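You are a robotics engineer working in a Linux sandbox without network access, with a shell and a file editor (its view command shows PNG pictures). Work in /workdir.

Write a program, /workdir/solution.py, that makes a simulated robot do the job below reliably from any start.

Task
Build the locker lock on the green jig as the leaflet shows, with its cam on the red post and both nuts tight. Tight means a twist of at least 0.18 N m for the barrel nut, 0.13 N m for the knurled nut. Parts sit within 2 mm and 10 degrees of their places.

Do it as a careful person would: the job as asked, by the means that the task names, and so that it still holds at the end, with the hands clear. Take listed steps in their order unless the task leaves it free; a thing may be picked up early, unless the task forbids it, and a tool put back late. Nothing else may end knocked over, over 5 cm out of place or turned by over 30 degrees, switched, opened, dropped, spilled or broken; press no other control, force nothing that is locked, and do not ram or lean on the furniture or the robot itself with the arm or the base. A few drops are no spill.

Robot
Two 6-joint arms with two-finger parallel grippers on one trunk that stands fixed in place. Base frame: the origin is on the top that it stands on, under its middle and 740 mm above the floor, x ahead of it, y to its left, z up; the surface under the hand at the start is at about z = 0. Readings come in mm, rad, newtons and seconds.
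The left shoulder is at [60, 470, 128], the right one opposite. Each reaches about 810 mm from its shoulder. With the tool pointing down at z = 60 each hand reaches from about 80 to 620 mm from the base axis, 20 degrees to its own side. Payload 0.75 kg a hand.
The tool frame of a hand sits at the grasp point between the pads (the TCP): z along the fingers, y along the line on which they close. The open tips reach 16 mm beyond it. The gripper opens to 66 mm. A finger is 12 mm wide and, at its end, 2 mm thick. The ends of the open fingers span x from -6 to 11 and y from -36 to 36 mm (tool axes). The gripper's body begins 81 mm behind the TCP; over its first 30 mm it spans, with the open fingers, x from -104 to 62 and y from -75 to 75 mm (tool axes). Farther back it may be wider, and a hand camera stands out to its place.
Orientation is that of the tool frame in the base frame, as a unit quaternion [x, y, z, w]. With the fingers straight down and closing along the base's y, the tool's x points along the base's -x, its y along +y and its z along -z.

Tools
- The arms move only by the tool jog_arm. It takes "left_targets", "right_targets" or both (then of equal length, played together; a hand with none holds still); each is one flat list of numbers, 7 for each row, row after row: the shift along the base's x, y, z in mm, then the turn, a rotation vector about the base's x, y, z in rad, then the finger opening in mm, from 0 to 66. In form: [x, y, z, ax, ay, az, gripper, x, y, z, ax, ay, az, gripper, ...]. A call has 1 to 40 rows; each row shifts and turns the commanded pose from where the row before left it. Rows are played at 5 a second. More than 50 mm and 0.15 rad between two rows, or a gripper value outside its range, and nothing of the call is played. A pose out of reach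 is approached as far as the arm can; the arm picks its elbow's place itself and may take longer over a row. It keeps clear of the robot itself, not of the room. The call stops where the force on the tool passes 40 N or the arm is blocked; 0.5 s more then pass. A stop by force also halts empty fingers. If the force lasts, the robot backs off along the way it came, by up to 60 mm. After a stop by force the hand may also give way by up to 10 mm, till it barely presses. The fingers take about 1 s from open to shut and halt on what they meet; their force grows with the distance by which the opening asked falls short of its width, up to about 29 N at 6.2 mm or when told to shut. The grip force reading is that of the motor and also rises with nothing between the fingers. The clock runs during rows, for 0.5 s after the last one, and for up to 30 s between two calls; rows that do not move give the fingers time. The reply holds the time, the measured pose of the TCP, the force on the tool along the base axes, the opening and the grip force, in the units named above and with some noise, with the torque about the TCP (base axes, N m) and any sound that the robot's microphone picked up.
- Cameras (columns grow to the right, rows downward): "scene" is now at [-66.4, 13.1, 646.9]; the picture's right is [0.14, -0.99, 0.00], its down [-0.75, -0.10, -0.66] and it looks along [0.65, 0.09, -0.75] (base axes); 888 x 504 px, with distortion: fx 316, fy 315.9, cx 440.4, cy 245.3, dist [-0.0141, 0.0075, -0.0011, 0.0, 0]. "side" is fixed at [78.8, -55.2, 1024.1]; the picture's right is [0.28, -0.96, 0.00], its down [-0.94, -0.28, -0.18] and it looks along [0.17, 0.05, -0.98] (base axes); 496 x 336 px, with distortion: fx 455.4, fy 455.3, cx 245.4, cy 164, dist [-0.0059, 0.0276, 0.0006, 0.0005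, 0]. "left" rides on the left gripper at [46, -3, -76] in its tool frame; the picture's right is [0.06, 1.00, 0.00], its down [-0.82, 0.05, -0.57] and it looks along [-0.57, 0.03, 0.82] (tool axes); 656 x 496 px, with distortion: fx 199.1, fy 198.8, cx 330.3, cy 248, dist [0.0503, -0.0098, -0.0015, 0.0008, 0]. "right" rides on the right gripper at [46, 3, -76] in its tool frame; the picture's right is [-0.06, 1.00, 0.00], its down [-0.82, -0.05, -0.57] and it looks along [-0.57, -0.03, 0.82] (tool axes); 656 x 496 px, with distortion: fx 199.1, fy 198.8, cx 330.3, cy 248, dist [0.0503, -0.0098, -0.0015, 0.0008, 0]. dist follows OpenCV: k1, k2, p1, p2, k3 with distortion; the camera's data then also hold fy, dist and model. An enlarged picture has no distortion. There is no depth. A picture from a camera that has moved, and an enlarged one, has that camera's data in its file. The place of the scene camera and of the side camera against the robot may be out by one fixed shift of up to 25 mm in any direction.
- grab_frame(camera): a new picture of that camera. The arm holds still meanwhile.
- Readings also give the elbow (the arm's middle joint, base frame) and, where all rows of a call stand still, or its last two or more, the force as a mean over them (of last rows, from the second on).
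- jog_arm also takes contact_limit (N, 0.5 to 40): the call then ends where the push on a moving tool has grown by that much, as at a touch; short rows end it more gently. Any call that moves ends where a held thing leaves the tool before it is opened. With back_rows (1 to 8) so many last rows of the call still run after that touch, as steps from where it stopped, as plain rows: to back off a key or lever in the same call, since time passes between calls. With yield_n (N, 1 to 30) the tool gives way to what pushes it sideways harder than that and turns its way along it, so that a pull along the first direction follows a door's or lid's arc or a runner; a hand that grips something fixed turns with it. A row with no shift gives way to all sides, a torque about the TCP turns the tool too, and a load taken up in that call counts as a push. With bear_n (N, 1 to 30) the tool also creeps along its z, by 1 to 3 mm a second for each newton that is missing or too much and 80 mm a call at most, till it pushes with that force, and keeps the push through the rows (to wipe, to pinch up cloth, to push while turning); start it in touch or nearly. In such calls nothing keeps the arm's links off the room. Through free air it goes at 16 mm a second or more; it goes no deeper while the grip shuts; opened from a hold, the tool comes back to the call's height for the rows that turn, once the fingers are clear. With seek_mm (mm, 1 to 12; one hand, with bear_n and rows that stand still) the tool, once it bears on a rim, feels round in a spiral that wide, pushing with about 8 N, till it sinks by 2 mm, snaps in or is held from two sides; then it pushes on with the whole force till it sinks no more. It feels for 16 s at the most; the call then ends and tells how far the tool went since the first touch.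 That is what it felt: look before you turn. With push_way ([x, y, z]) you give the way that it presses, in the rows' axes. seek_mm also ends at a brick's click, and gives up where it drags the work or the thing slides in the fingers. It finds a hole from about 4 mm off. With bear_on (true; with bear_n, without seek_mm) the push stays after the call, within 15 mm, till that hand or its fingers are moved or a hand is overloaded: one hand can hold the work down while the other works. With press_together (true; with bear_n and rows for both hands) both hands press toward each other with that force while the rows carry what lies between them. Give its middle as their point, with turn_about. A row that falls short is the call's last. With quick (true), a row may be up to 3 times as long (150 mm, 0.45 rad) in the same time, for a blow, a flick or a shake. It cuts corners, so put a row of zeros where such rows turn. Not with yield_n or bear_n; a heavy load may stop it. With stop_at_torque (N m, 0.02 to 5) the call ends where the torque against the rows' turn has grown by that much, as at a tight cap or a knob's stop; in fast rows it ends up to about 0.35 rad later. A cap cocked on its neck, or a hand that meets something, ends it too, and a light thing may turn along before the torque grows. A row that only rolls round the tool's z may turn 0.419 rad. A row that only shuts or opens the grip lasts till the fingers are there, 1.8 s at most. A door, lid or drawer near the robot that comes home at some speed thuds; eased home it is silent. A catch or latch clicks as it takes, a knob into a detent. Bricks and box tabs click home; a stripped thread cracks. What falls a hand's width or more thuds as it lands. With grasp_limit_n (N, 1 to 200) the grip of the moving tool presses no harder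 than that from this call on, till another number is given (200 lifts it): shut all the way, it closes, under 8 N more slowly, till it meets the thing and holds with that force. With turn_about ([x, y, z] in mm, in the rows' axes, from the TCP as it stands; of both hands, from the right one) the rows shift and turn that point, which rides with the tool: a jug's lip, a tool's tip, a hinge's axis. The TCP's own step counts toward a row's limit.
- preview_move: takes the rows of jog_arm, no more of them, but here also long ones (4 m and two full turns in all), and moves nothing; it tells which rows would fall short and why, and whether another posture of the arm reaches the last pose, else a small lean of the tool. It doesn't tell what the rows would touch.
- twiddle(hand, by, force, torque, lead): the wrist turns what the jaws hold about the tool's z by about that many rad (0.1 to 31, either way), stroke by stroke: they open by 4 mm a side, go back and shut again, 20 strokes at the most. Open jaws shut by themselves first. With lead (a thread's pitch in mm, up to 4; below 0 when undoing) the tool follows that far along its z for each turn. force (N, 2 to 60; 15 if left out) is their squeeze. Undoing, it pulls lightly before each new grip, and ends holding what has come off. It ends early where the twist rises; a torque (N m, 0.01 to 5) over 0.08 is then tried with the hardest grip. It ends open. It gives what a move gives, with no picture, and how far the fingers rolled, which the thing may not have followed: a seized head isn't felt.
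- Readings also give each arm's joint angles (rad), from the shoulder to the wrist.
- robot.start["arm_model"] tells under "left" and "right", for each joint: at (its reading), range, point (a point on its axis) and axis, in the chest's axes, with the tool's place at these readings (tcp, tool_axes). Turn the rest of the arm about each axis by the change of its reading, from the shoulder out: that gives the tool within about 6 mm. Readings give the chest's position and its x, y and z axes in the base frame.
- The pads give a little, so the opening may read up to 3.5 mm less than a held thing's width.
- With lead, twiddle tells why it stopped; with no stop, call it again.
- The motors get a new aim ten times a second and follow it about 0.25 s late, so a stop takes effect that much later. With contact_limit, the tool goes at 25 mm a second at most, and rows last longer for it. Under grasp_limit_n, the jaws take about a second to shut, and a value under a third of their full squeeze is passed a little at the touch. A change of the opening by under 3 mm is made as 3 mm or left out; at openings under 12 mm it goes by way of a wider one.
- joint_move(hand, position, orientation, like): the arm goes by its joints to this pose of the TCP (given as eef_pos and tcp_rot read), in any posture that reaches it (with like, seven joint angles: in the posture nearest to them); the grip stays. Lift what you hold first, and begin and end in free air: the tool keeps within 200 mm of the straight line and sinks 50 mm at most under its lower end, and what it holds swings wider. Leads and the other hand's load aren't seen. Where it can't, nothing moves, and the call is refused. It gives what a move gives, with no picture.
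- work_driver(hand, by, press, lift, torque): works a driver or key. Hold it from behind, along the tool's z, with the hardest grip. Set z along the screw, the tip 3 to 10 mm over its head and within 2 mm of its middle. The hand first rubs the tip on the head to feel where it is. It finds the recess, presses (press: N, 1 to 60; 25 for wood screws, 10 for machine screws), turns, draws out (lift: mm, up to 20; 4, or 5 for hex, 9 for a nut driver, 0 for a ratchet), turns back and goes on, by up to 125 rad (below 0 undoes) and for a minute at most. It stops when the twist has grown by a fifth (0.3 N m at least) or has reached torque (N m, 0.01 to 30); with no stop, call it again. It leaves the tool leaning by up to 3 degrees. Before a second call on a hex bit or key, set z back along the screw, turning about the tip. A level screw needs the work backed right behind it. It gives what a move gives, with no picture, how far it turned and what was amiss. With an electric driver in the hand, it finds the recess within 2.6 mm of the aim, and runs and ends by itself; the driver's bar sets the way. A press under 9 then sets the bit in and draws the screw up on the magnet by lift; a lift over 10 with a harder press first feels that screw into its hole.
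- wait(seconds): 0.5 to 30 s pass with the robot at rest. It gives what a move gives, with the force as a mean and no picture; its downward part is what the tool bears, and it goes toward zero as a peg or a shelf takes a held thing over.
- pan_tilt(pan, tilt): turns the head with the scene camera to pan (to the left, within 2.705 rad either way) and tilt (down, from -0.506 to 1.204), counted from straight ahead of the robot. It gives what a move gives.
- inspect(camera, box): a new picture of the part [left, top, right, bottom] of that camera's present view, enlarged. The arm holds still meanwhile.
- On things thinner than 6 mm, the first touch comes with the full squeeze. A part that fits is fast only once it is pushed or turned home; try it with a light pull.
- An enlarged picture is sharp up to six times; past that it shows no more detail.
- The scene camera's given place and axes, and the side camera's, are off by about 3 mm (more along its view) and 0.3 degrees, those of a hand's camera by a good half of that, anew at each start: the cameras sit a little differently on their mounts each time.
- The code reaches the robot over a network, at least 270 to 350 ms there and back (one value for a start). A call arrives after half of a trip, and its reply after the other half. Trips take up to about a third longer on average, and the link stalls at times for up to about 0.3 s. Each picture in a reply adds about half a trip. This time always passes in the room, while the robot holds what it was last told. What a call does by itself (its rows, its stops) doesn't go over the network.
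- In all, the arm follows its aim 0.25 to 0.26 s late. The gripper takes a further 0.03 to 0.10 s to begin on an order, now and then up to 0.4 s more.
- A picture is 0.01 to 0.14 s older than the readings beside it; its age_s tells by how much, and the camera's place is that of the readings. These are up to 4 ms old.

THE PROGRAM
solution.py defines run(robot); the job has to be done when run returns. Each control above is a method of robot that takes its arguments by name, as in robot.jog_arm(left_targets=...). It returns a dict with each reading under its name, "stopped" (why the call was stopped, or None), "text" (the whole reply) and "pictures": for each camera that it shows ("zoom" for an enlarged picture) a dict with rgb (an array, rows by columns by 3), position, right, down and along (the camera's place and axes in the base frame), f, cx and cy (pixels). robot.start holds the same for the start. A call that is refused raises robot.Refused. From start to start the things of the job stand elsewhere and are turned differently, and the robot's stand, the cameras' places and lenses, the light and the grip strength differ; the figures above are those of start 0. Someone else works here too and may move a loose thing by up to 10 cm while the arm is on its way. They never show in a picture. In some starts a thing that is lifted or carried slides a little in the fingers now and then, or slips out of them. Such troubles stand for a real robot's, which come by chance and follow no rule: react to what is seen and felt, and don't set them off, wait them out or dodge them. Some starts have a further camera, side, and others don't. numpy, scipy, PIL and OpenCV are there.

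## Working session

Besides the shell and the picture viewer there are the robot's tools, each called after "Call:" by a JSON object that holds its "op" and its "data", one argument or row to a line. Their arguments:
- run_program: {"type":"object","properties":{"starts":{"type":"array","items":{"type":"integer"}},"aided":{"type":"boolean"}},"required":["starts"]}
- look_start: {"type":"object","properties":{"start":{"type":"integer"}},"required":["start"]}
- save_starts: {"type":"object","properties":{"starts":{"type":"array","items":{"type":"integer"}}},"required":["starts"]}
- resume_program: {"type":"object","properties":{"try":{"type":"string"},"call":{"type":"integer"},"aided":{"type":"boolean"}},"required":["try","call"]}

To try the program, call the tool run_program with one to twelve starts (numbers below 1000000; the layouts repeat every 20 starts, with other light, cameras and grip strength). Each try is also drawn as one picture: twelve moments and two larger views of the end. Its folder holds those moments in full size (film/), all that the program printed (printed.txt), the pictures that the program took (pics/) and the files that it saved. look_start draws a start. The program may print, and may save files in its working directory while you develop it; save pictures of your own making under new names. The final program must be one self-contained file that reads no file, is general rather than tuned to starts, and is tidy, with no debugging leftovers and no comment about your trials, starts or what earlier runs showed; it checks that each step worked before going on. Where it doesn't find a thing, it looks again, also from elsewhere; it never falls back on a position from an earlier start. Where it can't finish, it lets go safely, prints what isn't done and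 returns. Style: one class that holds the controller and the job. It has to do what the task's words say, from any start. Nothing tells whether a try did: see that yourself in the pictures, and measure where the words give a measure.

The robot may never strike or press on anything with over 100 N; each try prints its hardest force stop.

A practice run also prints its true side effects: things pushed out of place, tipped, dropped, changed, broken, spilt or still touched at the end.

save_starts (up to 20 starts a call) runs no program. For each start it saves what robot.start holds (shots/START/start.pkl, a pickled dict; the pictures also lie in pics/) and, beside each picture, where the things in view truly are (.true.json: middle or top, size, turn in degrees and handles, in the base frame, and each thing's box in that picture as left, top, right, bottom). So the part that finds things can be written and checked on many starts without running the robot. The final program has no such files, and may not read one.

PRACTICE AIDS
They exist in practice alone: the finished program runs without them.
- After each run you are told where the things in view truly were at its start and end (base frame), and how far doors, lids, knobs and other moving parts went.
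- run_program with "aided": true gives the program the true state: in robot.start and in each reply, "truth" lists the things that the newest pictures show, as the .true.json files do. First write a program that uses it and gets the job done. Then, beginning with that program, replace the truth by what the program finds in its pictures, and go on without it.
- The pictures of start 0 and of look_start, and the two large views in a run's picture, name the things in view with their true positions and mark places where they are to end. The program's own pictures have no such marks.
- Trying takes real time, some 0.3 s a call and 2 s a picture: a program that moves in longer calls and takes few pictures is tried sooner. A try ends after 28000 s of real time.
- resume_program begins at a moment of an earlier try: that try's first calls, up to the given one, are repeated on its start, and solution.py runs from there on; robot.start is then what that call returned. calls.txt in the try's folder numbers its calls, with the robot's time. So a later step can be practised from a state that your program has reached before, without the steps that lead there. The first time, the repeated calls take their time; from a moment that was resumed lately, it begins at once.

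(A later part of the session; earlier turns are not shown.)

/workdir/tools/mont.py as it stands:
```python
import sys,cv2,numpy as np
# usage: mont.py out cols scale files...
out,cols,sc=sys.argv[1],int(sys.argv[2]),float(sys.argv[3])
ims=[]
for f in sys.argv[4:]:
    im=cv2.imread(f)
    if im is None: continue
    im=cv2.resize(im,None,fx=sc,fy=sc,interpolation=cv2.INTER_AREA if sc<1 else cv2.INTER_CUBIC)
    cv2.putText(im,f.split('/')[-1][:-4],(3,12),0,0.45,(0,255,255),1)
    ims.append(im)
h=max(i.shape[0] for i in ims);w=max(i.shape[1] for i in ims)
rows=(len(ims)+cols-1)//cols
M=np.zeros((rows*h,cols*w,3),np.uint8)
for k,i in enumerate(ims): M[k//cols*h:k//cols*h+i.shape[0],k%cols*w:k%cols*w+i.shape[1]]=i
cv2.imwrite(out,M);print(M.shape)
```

Call:
{"op": "run_program", "data": {
  "starts": [112,113,114,115,116,117,118,119,124,129,123,125]
}}

```text
start 112: the program ran to its end; ended at 881 s after 712 calls; force stops 0; side effects: none; picture: runs/034_start112/film.png
truly, at the start (base frame, mm): locker plug middle [227.0, 200.0, 17.0], turned 42.0 degrees; threaded barrel middle [166.0, 340.0, 14.0], turned -13.0 degrees; door plate middle [72.0, 281.0, 21.0], turned -119.0 degrees; large washer middle [99.0, -83.0, 20.0], turned -97.0 degrees; drive washer middle [93.0, -138.0, 20.0], turned -97.0 degrees; locking cam middle [105.0, -195.0, 21.0], turned -97.0 degrees; barrel nut middle [-5.0, -166.0, 4.0], turned -57.0 degrees; knurled nut middle [72.0, -334.0, 5.0], turned -86.0 degrees; sealed carton middle [470.0, -410.0, 33.0], turned -86.0 degrees; sealed carton middle [470.0, 474.0, 98.0], turned -99.0 degrees; sealed carton middle [470.0, 480.0, 33.0], turned -94.0 degrees; sealed carton middle [470.0, -725.0, 33.0], turned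 -94.0 degrees; leaflet middle [403.0, 55.0, 133.0], turned -93.0 degrees; locker parts board middle [97.0, 268.0, 10.0], turned -119.0 degrees
truly, at the end (base frame, mm): locker plug middle [115.0, 40.0, 46.0], turned 87.0 degrees; threaded barrel middle [115.0, 40.0, 40.0], turned 81.0 degrees; door plate middle [115.0, 40.0, 35.0], turned -90.0 degrees; large washer middle [115.0, 41.0, 38.0], turned -98.0 degrees; drive washer middle [115.0, 40.0, 50.0], turned -94.0 degrees; locking cam middle [138.0, 40.0, 52.0], turned -91.0 degrees; barrel nut middle [115.0, 40.0, 42.0], turned 43.0 degrees; knurled nut middle [115.0, 40.0, 58.0], turned 42.0 degrees; sealed carton middle [470.0, 474.0, 98.0], turned -99.0 degrees; sealed carton middle [470.0, 480.0, 33.0], turned -94.0 degrees; sealed carton middle [470.0, -410.0, 33.0], turned -86.0 degrees; sealed carton middle [470.0, -725.0, 33.0], turned -94.0 degrees; locker parts board middle [97.0, 268.0, 10.0], turned -119.0 degrees; leaflet middle [403.0, 55.0, 133.0], turned -93.0 degrees; washer board middle [119.0, -141.0, 10.0], turned -97.0 degrees
The barrel nut is tight at 0.35 N m.
The knurled nut is tight at 0.25 N m.
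The lock is built.

start 113: the program ran to its end; ended at 953 s after 562 calls; force stops 0; side effects: none; picture: runs/034_start113/film.png
truly, at the start (base frame, mm): locker plug middle [238.0, 9.0, 25.0], turned -129.0 degrees; threaded barrel middle [337.0, 0.0, 9.0], turned 132.0 degrees; door plate middle [159.0, 202.0, 21.0], turned -96.0 degrees; large washer middle [55.0, -187.0, 20.0], turned -66.0 degrees; drive washer middle [77.0, -237.0, 20.0], turned -66.0 degrees; locking cam middle [116.0, -280.0, 21.0], turned -66.0 degrees; barrel nut middle [262.0, -250.0, 4.0], turned -153.0 degrees; knurled nut middle [296.0, 150.0, 5.0], turned -179.0 degrees; leaflet middle [486.0, 24.0, 133.0], turned -89.0 degrees; locker parts board middle [186.0, 199.0, 10.0], turned -96.0 degrees; sealed carton middle [570.0, -460.0, 33.0], turned -86.0 degrees; washer board middle [101.0, -227.0, 10.0], turned -66.0 degrees
truly, at the end (base frame, mm): locker plug middle [215.0, -10.0, 46.0], turned -93.0 degrees; threaded barrel middle [215.0, -10.0, 40.0], turned 81.0 degrees; door plate middle [215.0, -10.0, 35.0], turned 90.0 degrees; large washer middle [215.0, -10.0, 38.0], turned -100.0 degrees; drive washer middle [215.0, -10.0, 50.0], turned -93.0 degrees; locking cam middle [238.0, -10.0, 52.0], turned -91.0 degrees; barrel nut middle [215.0, -10.0, 42.0], turned -20.0 degrees; knurled nut middle [215.0, -10.0, 58.0], turned -81.0 degrees; sealed carton middle [570.0, 424.0, 98.0], turned -99.0 degrees; sealed carton middle [570.0, -460.0, 33.0], turned -86.0 degrees; sealed carton middle [570.0, 430.0, 33.0], turned -94.0 degrees; locker parts board middle [186.0, 199.0, 10.0], turned -96.0 degrees; washer board middle [101.0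, -227.0, 10.0], turned -66.0 degrees; sealed carton middle [570.0, -775.0, 33.0], turned -94.0 degrees
Setback: the door plate slipped out of the fingers.
The barrel nut is tight at 0.38 N m.
The knurled nut is tight at 0.26 N m.
The lock is built.

start 114: the program ran to its end; ended at 931 s after 559 calls; force stops 0; side effects: none; picture: runs/034_start114/film.png
truly, at the start (base frame, mm): locker plug middle [350.0, 53.0, 17.0], turned 92.0 degrees; threaded barrel middle [292.0, 95.0, 9.0], turned 48.0 degrees; door plate middle [208.0, 224.0, 21.0], turned -75.0 degrees; large washer middle [220.0, -178.0, 20.0], turned -96.0 degrees; drive washer middle [214.0, -233.0, 20.0], turned -96.0 degrees; locking cam middle [228.0, -289.0, 21.0], turned -96.0 degrees; barrel nut middle [122.0, -258.0, 4.0], turned 52.0 degrees; knurled nut middle [237.0, -31.0, 13.0], turned 170.0 degrees; washer board middle [240.0, -235.0, 10.0], turned -96.0 degrees; leaflet middle [493.0, -76.0, 133.0], turned -94.0 degrees; locker parts board middle [235.0, 231.0, 10.0], turned -75.0 degrees; sealed carton middle [570.0, -460.0, 33.0], turned -86.0 degrees; sealed carton middle [570.0, 424.0, 98.0], turned -99.0 degrees; sealed carton middle [570.0, 430.0, 33.0], turned -94.0 degrees
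truly, at the end (base frame, mm): locker plug middle [215.0, -10.0, 46.0], turned 87.0 degrees; threaded barrel middle [215.0, -10.0, 40.0], turned 81.0 degrees; door plate middle [215.0, -10.0, 35.0], turned -90.0 degrees; large washer middle [215.0, -10.0, 38.0], turned -98.0 degrees; drive washer middle [215.0, -10.0, 50.0], turned -94.0 degrees; locking cam middle [238.0, -10.0, 52.0], turned -91.0 degrees; barrel nut middle [215.0, -10.0, 42.0], turned 161.0 degrees; knurled nut middle [215.0, -10.0, 58.0], turned -79.0 degrees; sealed carton middle [570.0, 424.0, 98.0], turned -99.0 degrees; sealed carton middle [570.0, -460.0, 33.0], turned -86.0 degrees; sealed carton middle [570.0, 430.0, 33.0], turned -94.0 degrees; washer board middle [240.0, -235.0, 10.0], turned -96.0 degrees; locker parts board middle [235.0, 231.0, 10.0], turned -75.0 degrees; sealed carton middle [570.0, -775.0, 33.0], turned -94.0 degrees; leaflet middle [493.0, -76.0, 133.0], turned -94.0 degrees
Setback: the barrel is not where it was.
The barrel nut is tight at 0.35 N m.
The knurled nut is tight at 0.26 N m.
The lock is built.

start 115: the program ran to its end; ended at 871 s after 546 calls; force stops 0; side effects: none; picture: runs/034_start115/film.png
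truly, at the start (base frame, mm): locker plug middle [276.0, 92.0, 17.0], turned 145.0 degrees; threaded barrel middle [251.0, 40.0, 9.0], turned 86.0 degrees; door plate middle [167.0, 245.0, 21.0], turned -59.0 degrees; large washer middle [177.0, -97.0, 20.0], turned -108.0 degrees; drive washer middle [160.0, -149.0, 20.0], turned -108.0 degrees; locking cam middle [161.0, -207.0, 21.0], turned -108.0 degrees; barrel nut middle [91.0, -341.0, 4.0], turned -174.0 degrees; knurled nut middle [151.0, 129.0, 5.0], turned -11.0 degrees; leaflet middle [443.0, 158.0, 133.0], turned -89.0 degrees; locker parts board middle [190.0, 259.0, 10.0], turned -59.0 degrees; washer board middle [185.0, -157.0, 10.0], turned -108.0 degrees; sealed carton middle [520.0, -410.0, 33.0], turned -86.0 degrees
truly, at the end (base frame, mm): locker plug middle [165.0, 40.0, 46.0], turned 87.0 degrees; threaded barrel middle [165.0, 40.0, 40.0], turned 81.0 degrees; door plate middle [165.0, 40.0, 35.0], turned -90.0 degrees; large washer middle [165.0, 40.0, 38.0], turned -113.0 degrees; drive washer middle [165.0, 40.0, 50.0], turned -93.0 degrees; locking cam middle [188.0, 39.0, 52.0], turned -92.0 degrees; barrel nut middle [165.0, 40.0, 42.0], turned -82.0 degrees; knurled nut middle [165.0, 40.0, 58.0], turned 93.0 degrees; sealed carton middle [520.0, 474.0, 98.0], turned -99.0 degrees; sealed carton middle [520.0, 480.0, 33.0], turned -94.0 degrees; sealed carton middle [520.0, -410.0, 33.0], turned -86.0 degrees; locker parts board middle [190.0, 259.0, 10.0], turned -59.0 degrees; leaflet middle [443.0, 158.0, 133.0], turned -89.0 degrees; sealed carton middle [520.0, -725.0, 33.0], turned -94.0 degrees; washer board middle [185.0, -157.0, 10.0], turned -108.0 degrees
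The barrel nut is tight at 0.37 N m.
The knurled nut is tight at 0.25 N m.
The lock is built.

start 116: the program ran to its end; ended at 832 s after 473 calls; force stops 0; side effects: none; picture: runs/034_start116/film.png
truly, at the start (base frame, mm): locker plug middle [349.0, 94.0, 17.0], turned 71.0 degrees; threaded barrel middle [368.0, -171.0, 9.0], turned -136.0 degrees; door plate middle [126.0, 157.0, 21.0], turned -78.0 degrees; large washer middle [218.0, -140.0, 20.0], turned -86.0 degrees; drive washer middle [222.0, -195.0, 20.0], turned -86.0 degrees; locking cam middle [244.0, -249.0, 21.0], turned -86.0 degrees; barrel nut middle [151.0, -151.0, 4.0], turned 40.0 degrees; knurled nut middle [357.0, -246.0, 5.0], turned -51.0 degrees; washer board middle [248.0, -193.0, 10.0], turned -86.0 degrees; leaflet middle [525.0, -74.0, 133.0], turned -88.0 degrees; locker parts board middle [154.0, 163.0, 10.0], turned -78.0 degrees; sealed carton middle [570.0, 424.0, 98.0], turned -99.0 degrees; sealed carton middle [570.0, 430.0, 33.0], turned -94.0 degrees; sealed carton middle [570.0, -460.0, 33.0], turned -86.0 degrees
truly, at the end (base frame, mm): locker plug middle [215.0, -10.0, 46.0], turned 88.0 degrees; threaded barrel middle [215.0, -10.0, 40.0], turned 82.0 degrees; door plate middle [215.0, -10.0, 35.0], turned -90.0 degrees; large washer middle [216.0, -9.0, 38.0], turned -87.0 degrees; drive washer middle [215.0, -10.0, 50.0], turned -93.0 degrees; locking cam middle [238.0, -9.0, 52.0], turned -89.0 degrees; barrel nut middle [215.0, -10.0, 42.0], turned 159.0 degrees; knurled nut middle [215.0, -10.0, 58.0], turned 78.0 degrees; sealed carton middle [570.0, 424.0, 98.0], turned -99.0 degrees; sealed carton middle [570.0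, -460.0, 33.0], turned -86.0 degrees; sealed carton middle [570.0, 430.0, 33.0], turned -94.0 degrees; washer board middle [248.0, -193.0, 10.0], turned -86.0 degrees; sealed carton middle [570.0, -775.0, 33.0], turned -94.0 degrees; locker parts board middle [154.0, 163.0, 10.0], turned -78.0 degrees; leaflet middle [525.0, -74.0, 133.0], turned -88.0 degrees
The barrel nut is tight at 0.39 N m.
The knurled nut is tight at 0.27 N m.
The lock is built.

start 117: the program ran to its end; ended at 888 s after 563 calls; force stops 0; side effects: none; picture: runs/034_start117/film.png
truly, at the start (base frame, mm): locker plug middle [117.0, 144.0, 17.0], turned -47.0 degrees; threaded barrel middle [388.0, 263.0, 14.0], turned 162.0 degrees; door plate middle [299.0, 233.0, 21.0], turned -77.0 degrees; large washer middle [275.0, -163.0, 20.0], turned -64.0 degrees; drive washer middle [299.0, -212.0, 20.0], turned -64.0 degrees; locking cam middle [341.0, -253.0, 21.0], turned -64.0 degrees; barrel nut middle [401.0, 85.0, 4.0], turned -76.0 degrees; knurled nut middle [179.0, 65.0, 5.0], turned 109.0 degrees; washer board middle [323.0, -200.0, 10.0], turned -64.0 degrees; locker parts board middle [327.0, 239.0, 10.0], turned -77.0 degrees; leaflet middle [551.0, 97.0, 133.0], turned -86.0 degrees
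truly, at the end (base frame, mm): locker plug middle [265.0, 40.0, 46.0], turned -93.0 degrees; threaded barrel middle [265.0, 40.0, 40.0], turned -99.0 degrees; door plate middle [265.0, 40.0, 35.0], turned -90.0 degrees; large washer middle [265.0, 40.0, 38.0], turned -32.0 degrees; drive washer middle [265.0, 40.0, 50.0], turned -4.0 degrees; locking cam middle [288.0, 40.0, 52.0], turned -91.0 degrees; barrel nut middle [265.0, 40.0, 42.0], turned 41.0 degrees; knurled nut middle [265.0, 40.0, 58.0], turned -124.0 degrees; sealed carton middle [620.0, 474.0, 98.0], turned -99.0 degrees; locker parts board middle [327.0, 239.0, 10.0], turned -77.0 degrees; sealed carton middle [620.0, 480.0, 33.0], turned -94.0 degrees; washer board middle [323.0, -200.0, 10.0], turned -64.0 degrees; sealed carton middle [620.0, -410.0, 33.0], turned -86.0 degrees; sealed carton middle [620.0, -725.0, 33.0], turned -94.0 degrees; leaflet middle [551.0, 97.0, 133.0], turned -86.0 degrees
The barrel nut is tight at 0.35 N m.
The knurled nut is tight at 0.27 N m.
The lock is built.

start 118: the program ran to its end; ended at 973 s after 572 calls; force stops 0; side effects: none; picture: runs/034_start118/film.png
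truly, at the start (base frame, mm): locker plug middle [225.0, 116.0, 8.0], turned -97.0 degrees; threaded barrel middle [421.0, -28.0, 9.0], turned -17.0 degrees; door plate middle [138.0, 226.0, 21.0], turned -110.0 degrees; large washer middle [222.0, -77.0, 20.0], turned -93.0 degrees; drive washer middle [219.0, -132.0, 20.0], turned -93.0 degrees; locking cam middle [235.0, -188.0, 21.0], turned -93.0 degrees; barrel nut middle [316.0, -290.0, 4.0], turned -135.0 degrees; knurled nut middle [339.0, -61.0, 5.0], turned 173.0 degrees; washer board middle [245.0, -133.0, 10.0], turned -93.0 degrees; locker parts board middle [164.0, 216.0, 10.0], turned -110.0 degrees; leaflet middle [573.0, 13.0, 133.0], turned -91.0 degrees
truly, at the end (base frame, mm): locker plug middle [265.0, 40.0, 46.0], turned -94.0 degrees; threaded barrel middle [265.0, 40.0, 40.0], turned -99.0 degrees; door plate middle [265.0, 40.0, 35.0], turned -90.0 degrees; large washer middle [266.0, 40.0, 38.0], turned -136.0 degrees; drive washer middle [265.0, 40.0, 50.0], turned -94.0 degrees; locking cam middle [288.0, 40.0, 52.0], turned -90.0 degrees; barrel nut middle [265.0, 40.0, 42.0], turned 42.0 degrees; knurled nut middle [265.0, 40.0, 58.0], turned -57.0 degrees; sealed carton middle [620.0, 474.0, 98.0], turned -99.0 degrees; sealed carton middle [620.0, 480.0, 33.0], turned -94.0 degrees; sealed carton middle [620.0, -410.0, 33.0], turned -86.0 degrees; locker parts board middle [164.0, 216.0, 10.0], turned -110.0 degrees; washer board middle [245.0, -133.0, 10.0], turned -93.0 degrees; sealed carton middle [620.0, -725.0, 33.0], turned -94.0 degrees
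The barrel nut is tight at 0.35 N m.
Setback: the knurled nut is not where it was.
The knurled nut is tight at 0.26 N m.
The lock is built.

start 119: the program ran to its end; ended at 853 s after 544 calls; force stops 0; side effects: none; picture: runs/034_start119/film.png
truly, at the start (base frame, mm): locker plug middle [213.0, 232.0, 27.0], turned 167.0 degrees; threaded barrel middle [407.0, 145.0, 9.0], turned 55.0 degrees; door plate middle [126.0, 171.0, 21.0], turned -104.0 degrees; large washer middle [313.0, -136.0, 20.0], turned -110.0 degrees; drive washer middle [294.0, -188.0, 20.0], turned -110.0 degrees; locking cam middle [293.0, -246.0, 21.0], turned -110.0 degrees; barrel nut middle [200.0, -210.0, 4.0], turned -24.0 degrees; knurled nut middle [121.0, -2.0, 5.0], turned -138.0 degrees; washer board middle [319.0, -197.0, 10.0], turned -110.0 degrees; locker parts board middle [154.0, 164.0, 10.0], turned -104.0 degrees; leaflet middle [553.0, -52.0, 133.0], turned -86.0 degrees; sealed carton middle [620.0, -410.0, 33.0], turned -86.0 degrees
truly, at the end (base frame, mm): locker plug middle [265.0, 40.0, 46.0], turned 86.0 degrees; threaded barrel middle [265.0, 40.0, 40.0], turned 81.0 degrees; door plate middle [265.0, 40.0, 35.0], turned -90.0 degrees; large washer middle [265.0, 40.0, 38.0], turned -109.0 degrees; drive washer middle [265.0, 40.0, 50.0], turned -93.0 degrees; locking cam middle [288.0, 40.0, 52.0], turned -90.0 degrees; barrel nut middle [265.0, 40.0, 42.0], turned 99.0 degrees; knurled nut middle [265.0, 40.0, 58.0], turned -40.0 degrees; sealed carton middle [620.0, 474.0, 98.0], turned -99.0 degrees; sealed carton middle [620.0, 480.0, 33.0], turned -94.0 degrees; sealed carton middle [620.0, -410.0, 33.0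], turned -86.0 degrees; washer board middle [319.0, -197.0, 10.0], turned -110.0 degrees; locker parts board middle [154.0, 164.0, 10.0], turned -104.0 degrees; sealed carton middle [620.0, -725.0, 33.0], turned -94.0 degrees
The barrel nut is tight at 0.34 N m.
The knurled nut is tight at 0.26 N m.
The lock is built.

start 124: the program ran to its end; ended at 996 s after 829 calls; force stops 0; side effects: none; picture: runs/034_start124/film.png
truly, at the start (base frame, mm): locker plug middle [16.0, 181.0, 17.0], turned 164.0 degrees; threaded barrel middle [80.0, 347.0, 15.0], turned -20.0 degrees; door plate middle [91.0, 253.0, 21.0], turned -93.0 degrees; large washer middle [110.0, -120.0, 20.0], turned -90.0 degrees; drive washer middle [110.0, -175.0, 20.0], turned -90.0 degrees; locking cam middle [128.0, -230.0, 21.0], turned -90.0 degrees; barrel nut middle [188.0, -49.0, 4.0], turned -29.0 degrees; knurled nut middle [-18.0, -135.0, 5.0], turned -27.0 degrees; sealed carton middle [470.0, -410.0, 33.0], turned -86.0 degrees; sealed carton middle [470.0, 474.0, 98.0], turned -99.0 degrees; sealed carton middle [470.0, -725.0, 33.0], turned -94.0 degrees; leaflet middle [353.0, 105.0, 133.0], turned -94.0 degrees; sealed carton middle [470.0, 480.0, 33.0], turned -94.0 degrees; locker parts board middle [119.0, 251.0, 10.0], turned -93.0 degrees; washer board middle [136.0, -175.0, 10.0], turned -90.0 degrees
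truly, at the end (base frame, mm): locker plug middle [115.0, 40.0, 46.0], turned 87.0 degrees; threaded barrel middle [115.0, 40.0, 40.0], turned -99.0 degrees; door plate middle [115.0, 40.0, 35.0], turned -91.0 degrees; large washer middle [115.0, 40.0, 38.0], turned -109.0 degrees; drive washer middle [115.0, 40.0, 50.0], turned -94.0 degrees; locking cam middle [137.0, 40.0, 52.0], turned -90.0 degrees; barrel nut middle [115.0, 40.0, 42.0], turned -19.0 degrees; knurled nut middle [115.0, 40.0, 58.0], turned -80.0 degrees; sealed carton middle [470.0, 474.0, 98.0], turned -99.0 degrees; sealed carton middle [470.0, 480.0, 33.0], turned -94.0 degrees; sealed carton middle [470.0, -410.0, 33.0], turned -86.0 degrees; sealed carton middle [470.0, -725.0, 33.0], turned -94.0 degrees; locker parts board middle [119.0, 251.0, 10.0], turned -93.0 degrees; leaflet middle [353.0, 105.0, 133.0], turned -94.0 degrees; washer board middle [136.0, -175.0, 10.0], turned -90.0 degrees
The barrel nut is tight at 0.39 N m.
The knurled nut is tight at 0.28 N m.
The lock is built.

start 129: the program ran to its end; ended at 914 s after 580 calls; force stops 0; side effects: none; picture: runs/034_start129/film.png
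truly, at the start (base frame, mm): locker plug middle [209.0, 322.0, 8.0], turned 67.0 degrees; threaded barrel middle [283.0, 45.0, 15.0], turned -128.0 degrees; door plate middle [242.0, 200.0, 21.0], turned -54.0 degrees; large washer middle [119.0, -116.0, 20.0], turned -104.0 degrees; drive washer middle [105.0, -169.0, 20.0], turned -104.0 degrees; locking cam middle [110.0, -227.0, 21.0], turned -104.0 degrees; barrel nut middle [128.0, -168.0, 14.0], turned 136.0 degrees; knurled nut middle [298.0, -382.0, 5.0], turned -83.0 degrees; leaflet middle [493.0, -97.0, 133.0], turned -93.0 degrees; locker parts board middle [265.0, 216.0, 10.0], turned -54.0 degrees; sealed carton middle [570.0, 424.0, 98.0], turned -99.0 degrees; washer board middle [130.0, -175.0, 10.0], turned -104.0 degrees; sealed carton middle [570.0, 430.0, 33.0], turned -94.0 degrees
truly, at the end (base frame, mm): locker plug middle [215.0, -10.0, 46.0], turned -92.0 degrees; threaded barrel middle [215.0, -10.0, 40.0], turned -99.0 degrees; door plate middle [215.0, -10.0, 35.0], turned -90.0 degrees; large washer middle [215.0, -10.0, 38.0], turned -137.0 degrees; drive washer middle [215.0, -10.0, 50.0], turned -94.0 degrees; locking cam middle [238.0, -10.0, 52.0], turned -89.0 degrees; barrel nut middle [215.0, -10.0, 42.0], turned 161.0 degrees; knurled nut middle [215.0, -10.0, 58.0], turned 75.0 degrees; sealed carton middle [570.0, 424.0, 98.0], turned -99.0 degrees; sealed carton middle [570.0, -460.0, 33.0], turned -86.0 degrees; sealed carton middle [570.0, 430.0, 33.0], turned -94.0 degrees; locker parts board middle [265.0, 216.0, 10.0], turned -54.0 degrees; sealed carton middle [570.0, -775.0, 33.0], turned -94.0 degrees; washer board middle [130.0, -176.0, 10.0], turned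 -104.0 degrees; leaflet middle [493.0, -97.0, 133.0], turned -93.0 degrees
The barrel nut is tight at 0.40 N m.
The knurled nut is tight at 0.26 N m.
The lock is built.

start 123: the program ran to its end; ended at 979 s after 568 calls; force stops 0; side effects: none; picture: runs/034_start123/film.png
truly, at the start (base frame, mm): locker plug middle [249.0, 88.0, 8.0], turned 179.0 degrees; threaded barrel middle [420.0, 270.0, 9.0], turned -11.0 degrees; door plate middle [180.0, 202.0, 21.0], turned -87.0 degrees; large washer middle [273.0, -172.0, 20.0], turned -111.0 degrees; drive washer middle [253.0, -224.0, 20.0], turned -111.0 degrees; locking cam middle [251.0, -282.0, 21.0], turned -111.0 degrees; barrel nut middle [353.0, -48.0, 4.0], turned 154.0 degrees; knurled nut middle [271.0, 33.0, 15.0], turned 148.0 degrees; locker parts board middle [208.0, 203.0, 10.0], turned -87.0 degrees; leaflet middle [517.0, -72.0, 133.0], turned -94.0 degrees; washer board middle [277.0, -233.0, 10.0], turned -111.0 degrees; sealed carton middle [570.0, 424.0, 98.0], turned -99.0 degrees; sealed carton middle [570.0, 430.0, 33.0], turned -94.0 degrees
truly, at the end (base frame, mm): locker plug middle [215.0, -10.0, 46.0], turned 87.0 degrees; threaded barrel middle [215.0, -10.0, 40.0], turned 81.0 degrees; door plate middle [215.0, -10.0, 35.0], turned -90.0 degrees; large washer middle [215.0, -9.0, 38.0], turned -107.0 degrees; drive washer middle [215.0, -10.0, 50.0], turned -95.0 degrees; locking cam middle [237.0, -10.0, 52.0], turned -89.0 degrees; barrel nut middle [215.0, -10.0, 42.0], turned -81.0 degrees; knurled nut middle [215.0, -10.0, 58.0], turned -110.0 degrees; sealed carton middle [570.0, 424.0, 98.0], turned -99.0 degrees; sealed carton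 middle [570.0, -460.0, 33.0], turned -86.0 degrees; sealed carton middle [570.0, 430.0, 33.0], turned -94.0 degrees; washer board middle [277.0, -233.0, 10.0], turned -111.0 degrees; locker parts board middle [208.0, 203.0, 10.0], turned -87.0 degrees; sealed carton middle [570.0, -775.0, 33.0], turned -94.0 degrees; leaflet middle [517.0, -72.0, 133.0], turned -94.0 degrees
Setback: the plug slipped out of the fingers.
The barrel nut is tight at 0.37 N m.
The knurled nut is tight at 0.25 N m.
The lock is built.

start 125: the program ran to its end; ended at 876 s after 544 calls; force stops 0; side effects: none; picture: runs/034_start125/film.png
truly, at the start (base frame, mm): locker plug middle [214.0, 135.0, 27.0], turned 72.0 degrees; threaded barrel middle [190.0, 356.0, 9.0], turned -141.0 degrees; door plate middle [151.0, 161.0, 21.0], turned -90.0 degrees; large washer middle [179.0, -179.0, 20.0], turned -93.0 degrees; drive washer middle [176.0, -234.0, 20.0], turned -93.0 degrees; locking cam middle [191.0, -290.0, 21.0], turned -93.0 degrees; barrel nut middle [247.0, -115.0, 4.0], turned 87.0 degrees; knurled nut middle [-9.0, -120.0, 5.0], turned -150.0 degrees; leaflet middle [430.0, 77.0, 133.0], turned -101.0 degrees; washer board middle [202.0, -236.0, 10.0], turned -93.0 degrees; locker parts board middle [179.0, 161.0, 10.0], turned -90.0 degrees; sealed carton middle [520.0, 424.0, 98.0], turned -99.0 degrees; sealed carton middle [520.0, 430.0, 33.0], turned -94.0 degrees; sealed carton middle [520.0, -460.0, 33.0], turned -86.0 degrees
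truly, at the end (base frame, mm): locker plug middle [165.0, -10.0, 46.0], turned 87.0 degrees; threaded barrel middle [165.0, -10.0, 40.0], turned -98.0 degrees; door plate middle [165.0, -10.0, 35.0], turned -90.0 degrees; large washer middle [166.0, -10.0, 38.0], turned -90.0 degrees; drive washer middle [165.0, -10.0, 50.0], turned -95.0 degrees; locking cam middle [188.0, -10.0, 52.0], turned -90.0 degrees; barrel nut middle [165.0, -10.0, 42.0], turned -143.0 degrees; knurled nut middle [165.0, -10.0, 58.0], turned 85.0 degrees; sealed carton middle [520.0, 424.0, 98.0], turned -99.0 degrees; sealed carton middle [520.0, 430.0, 33.0], turned -94.0 degrees; sealed carton middle [520.0, -460.0, 33.0], turned -86.0 degrees; washer board middle [202.0, -236.0, 10.0], turned -93.0 degrees; sealed carton middle [520.0, -775.0, 33.0], turned -94.0 degrees; locker parts board middle [179.0, 161.0, 10.0], turned -90.0 degrees; leaflet middle [430.0, 77.0, 133.0], turned -101.0 degrees
The barrel nut is tight at 0.37 N m.
The knurled nut is tight at 0.26 N m.
The lock is built.
```

```bash
cd /workdir; cmp solution.py runs/034_start112/solution.py && echo same; python tools/mont.py /tmp/end.png 4 0.5 $(for d in runs/034_start*; do ls $d/pics/*.png | sort -V | tail -1; done)
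```

```text
same
(753, 1312, 3)
```

View /tmp/end.png

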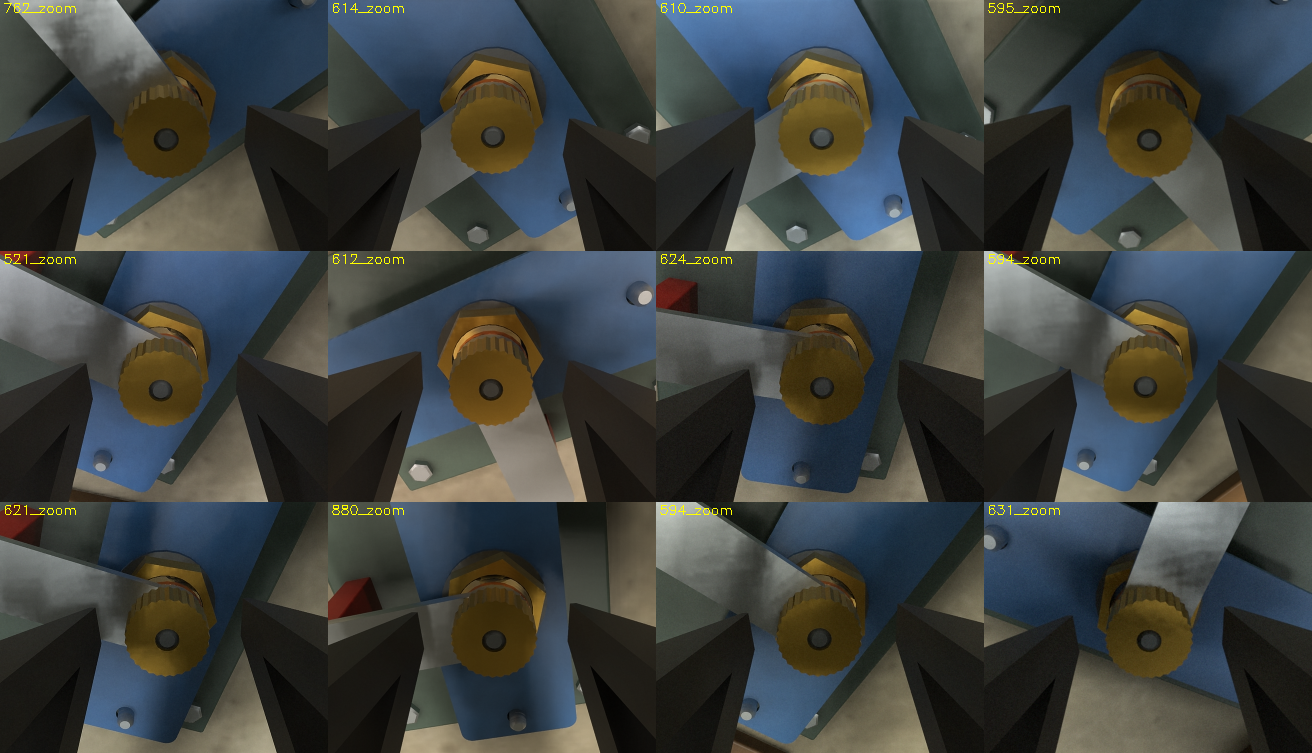

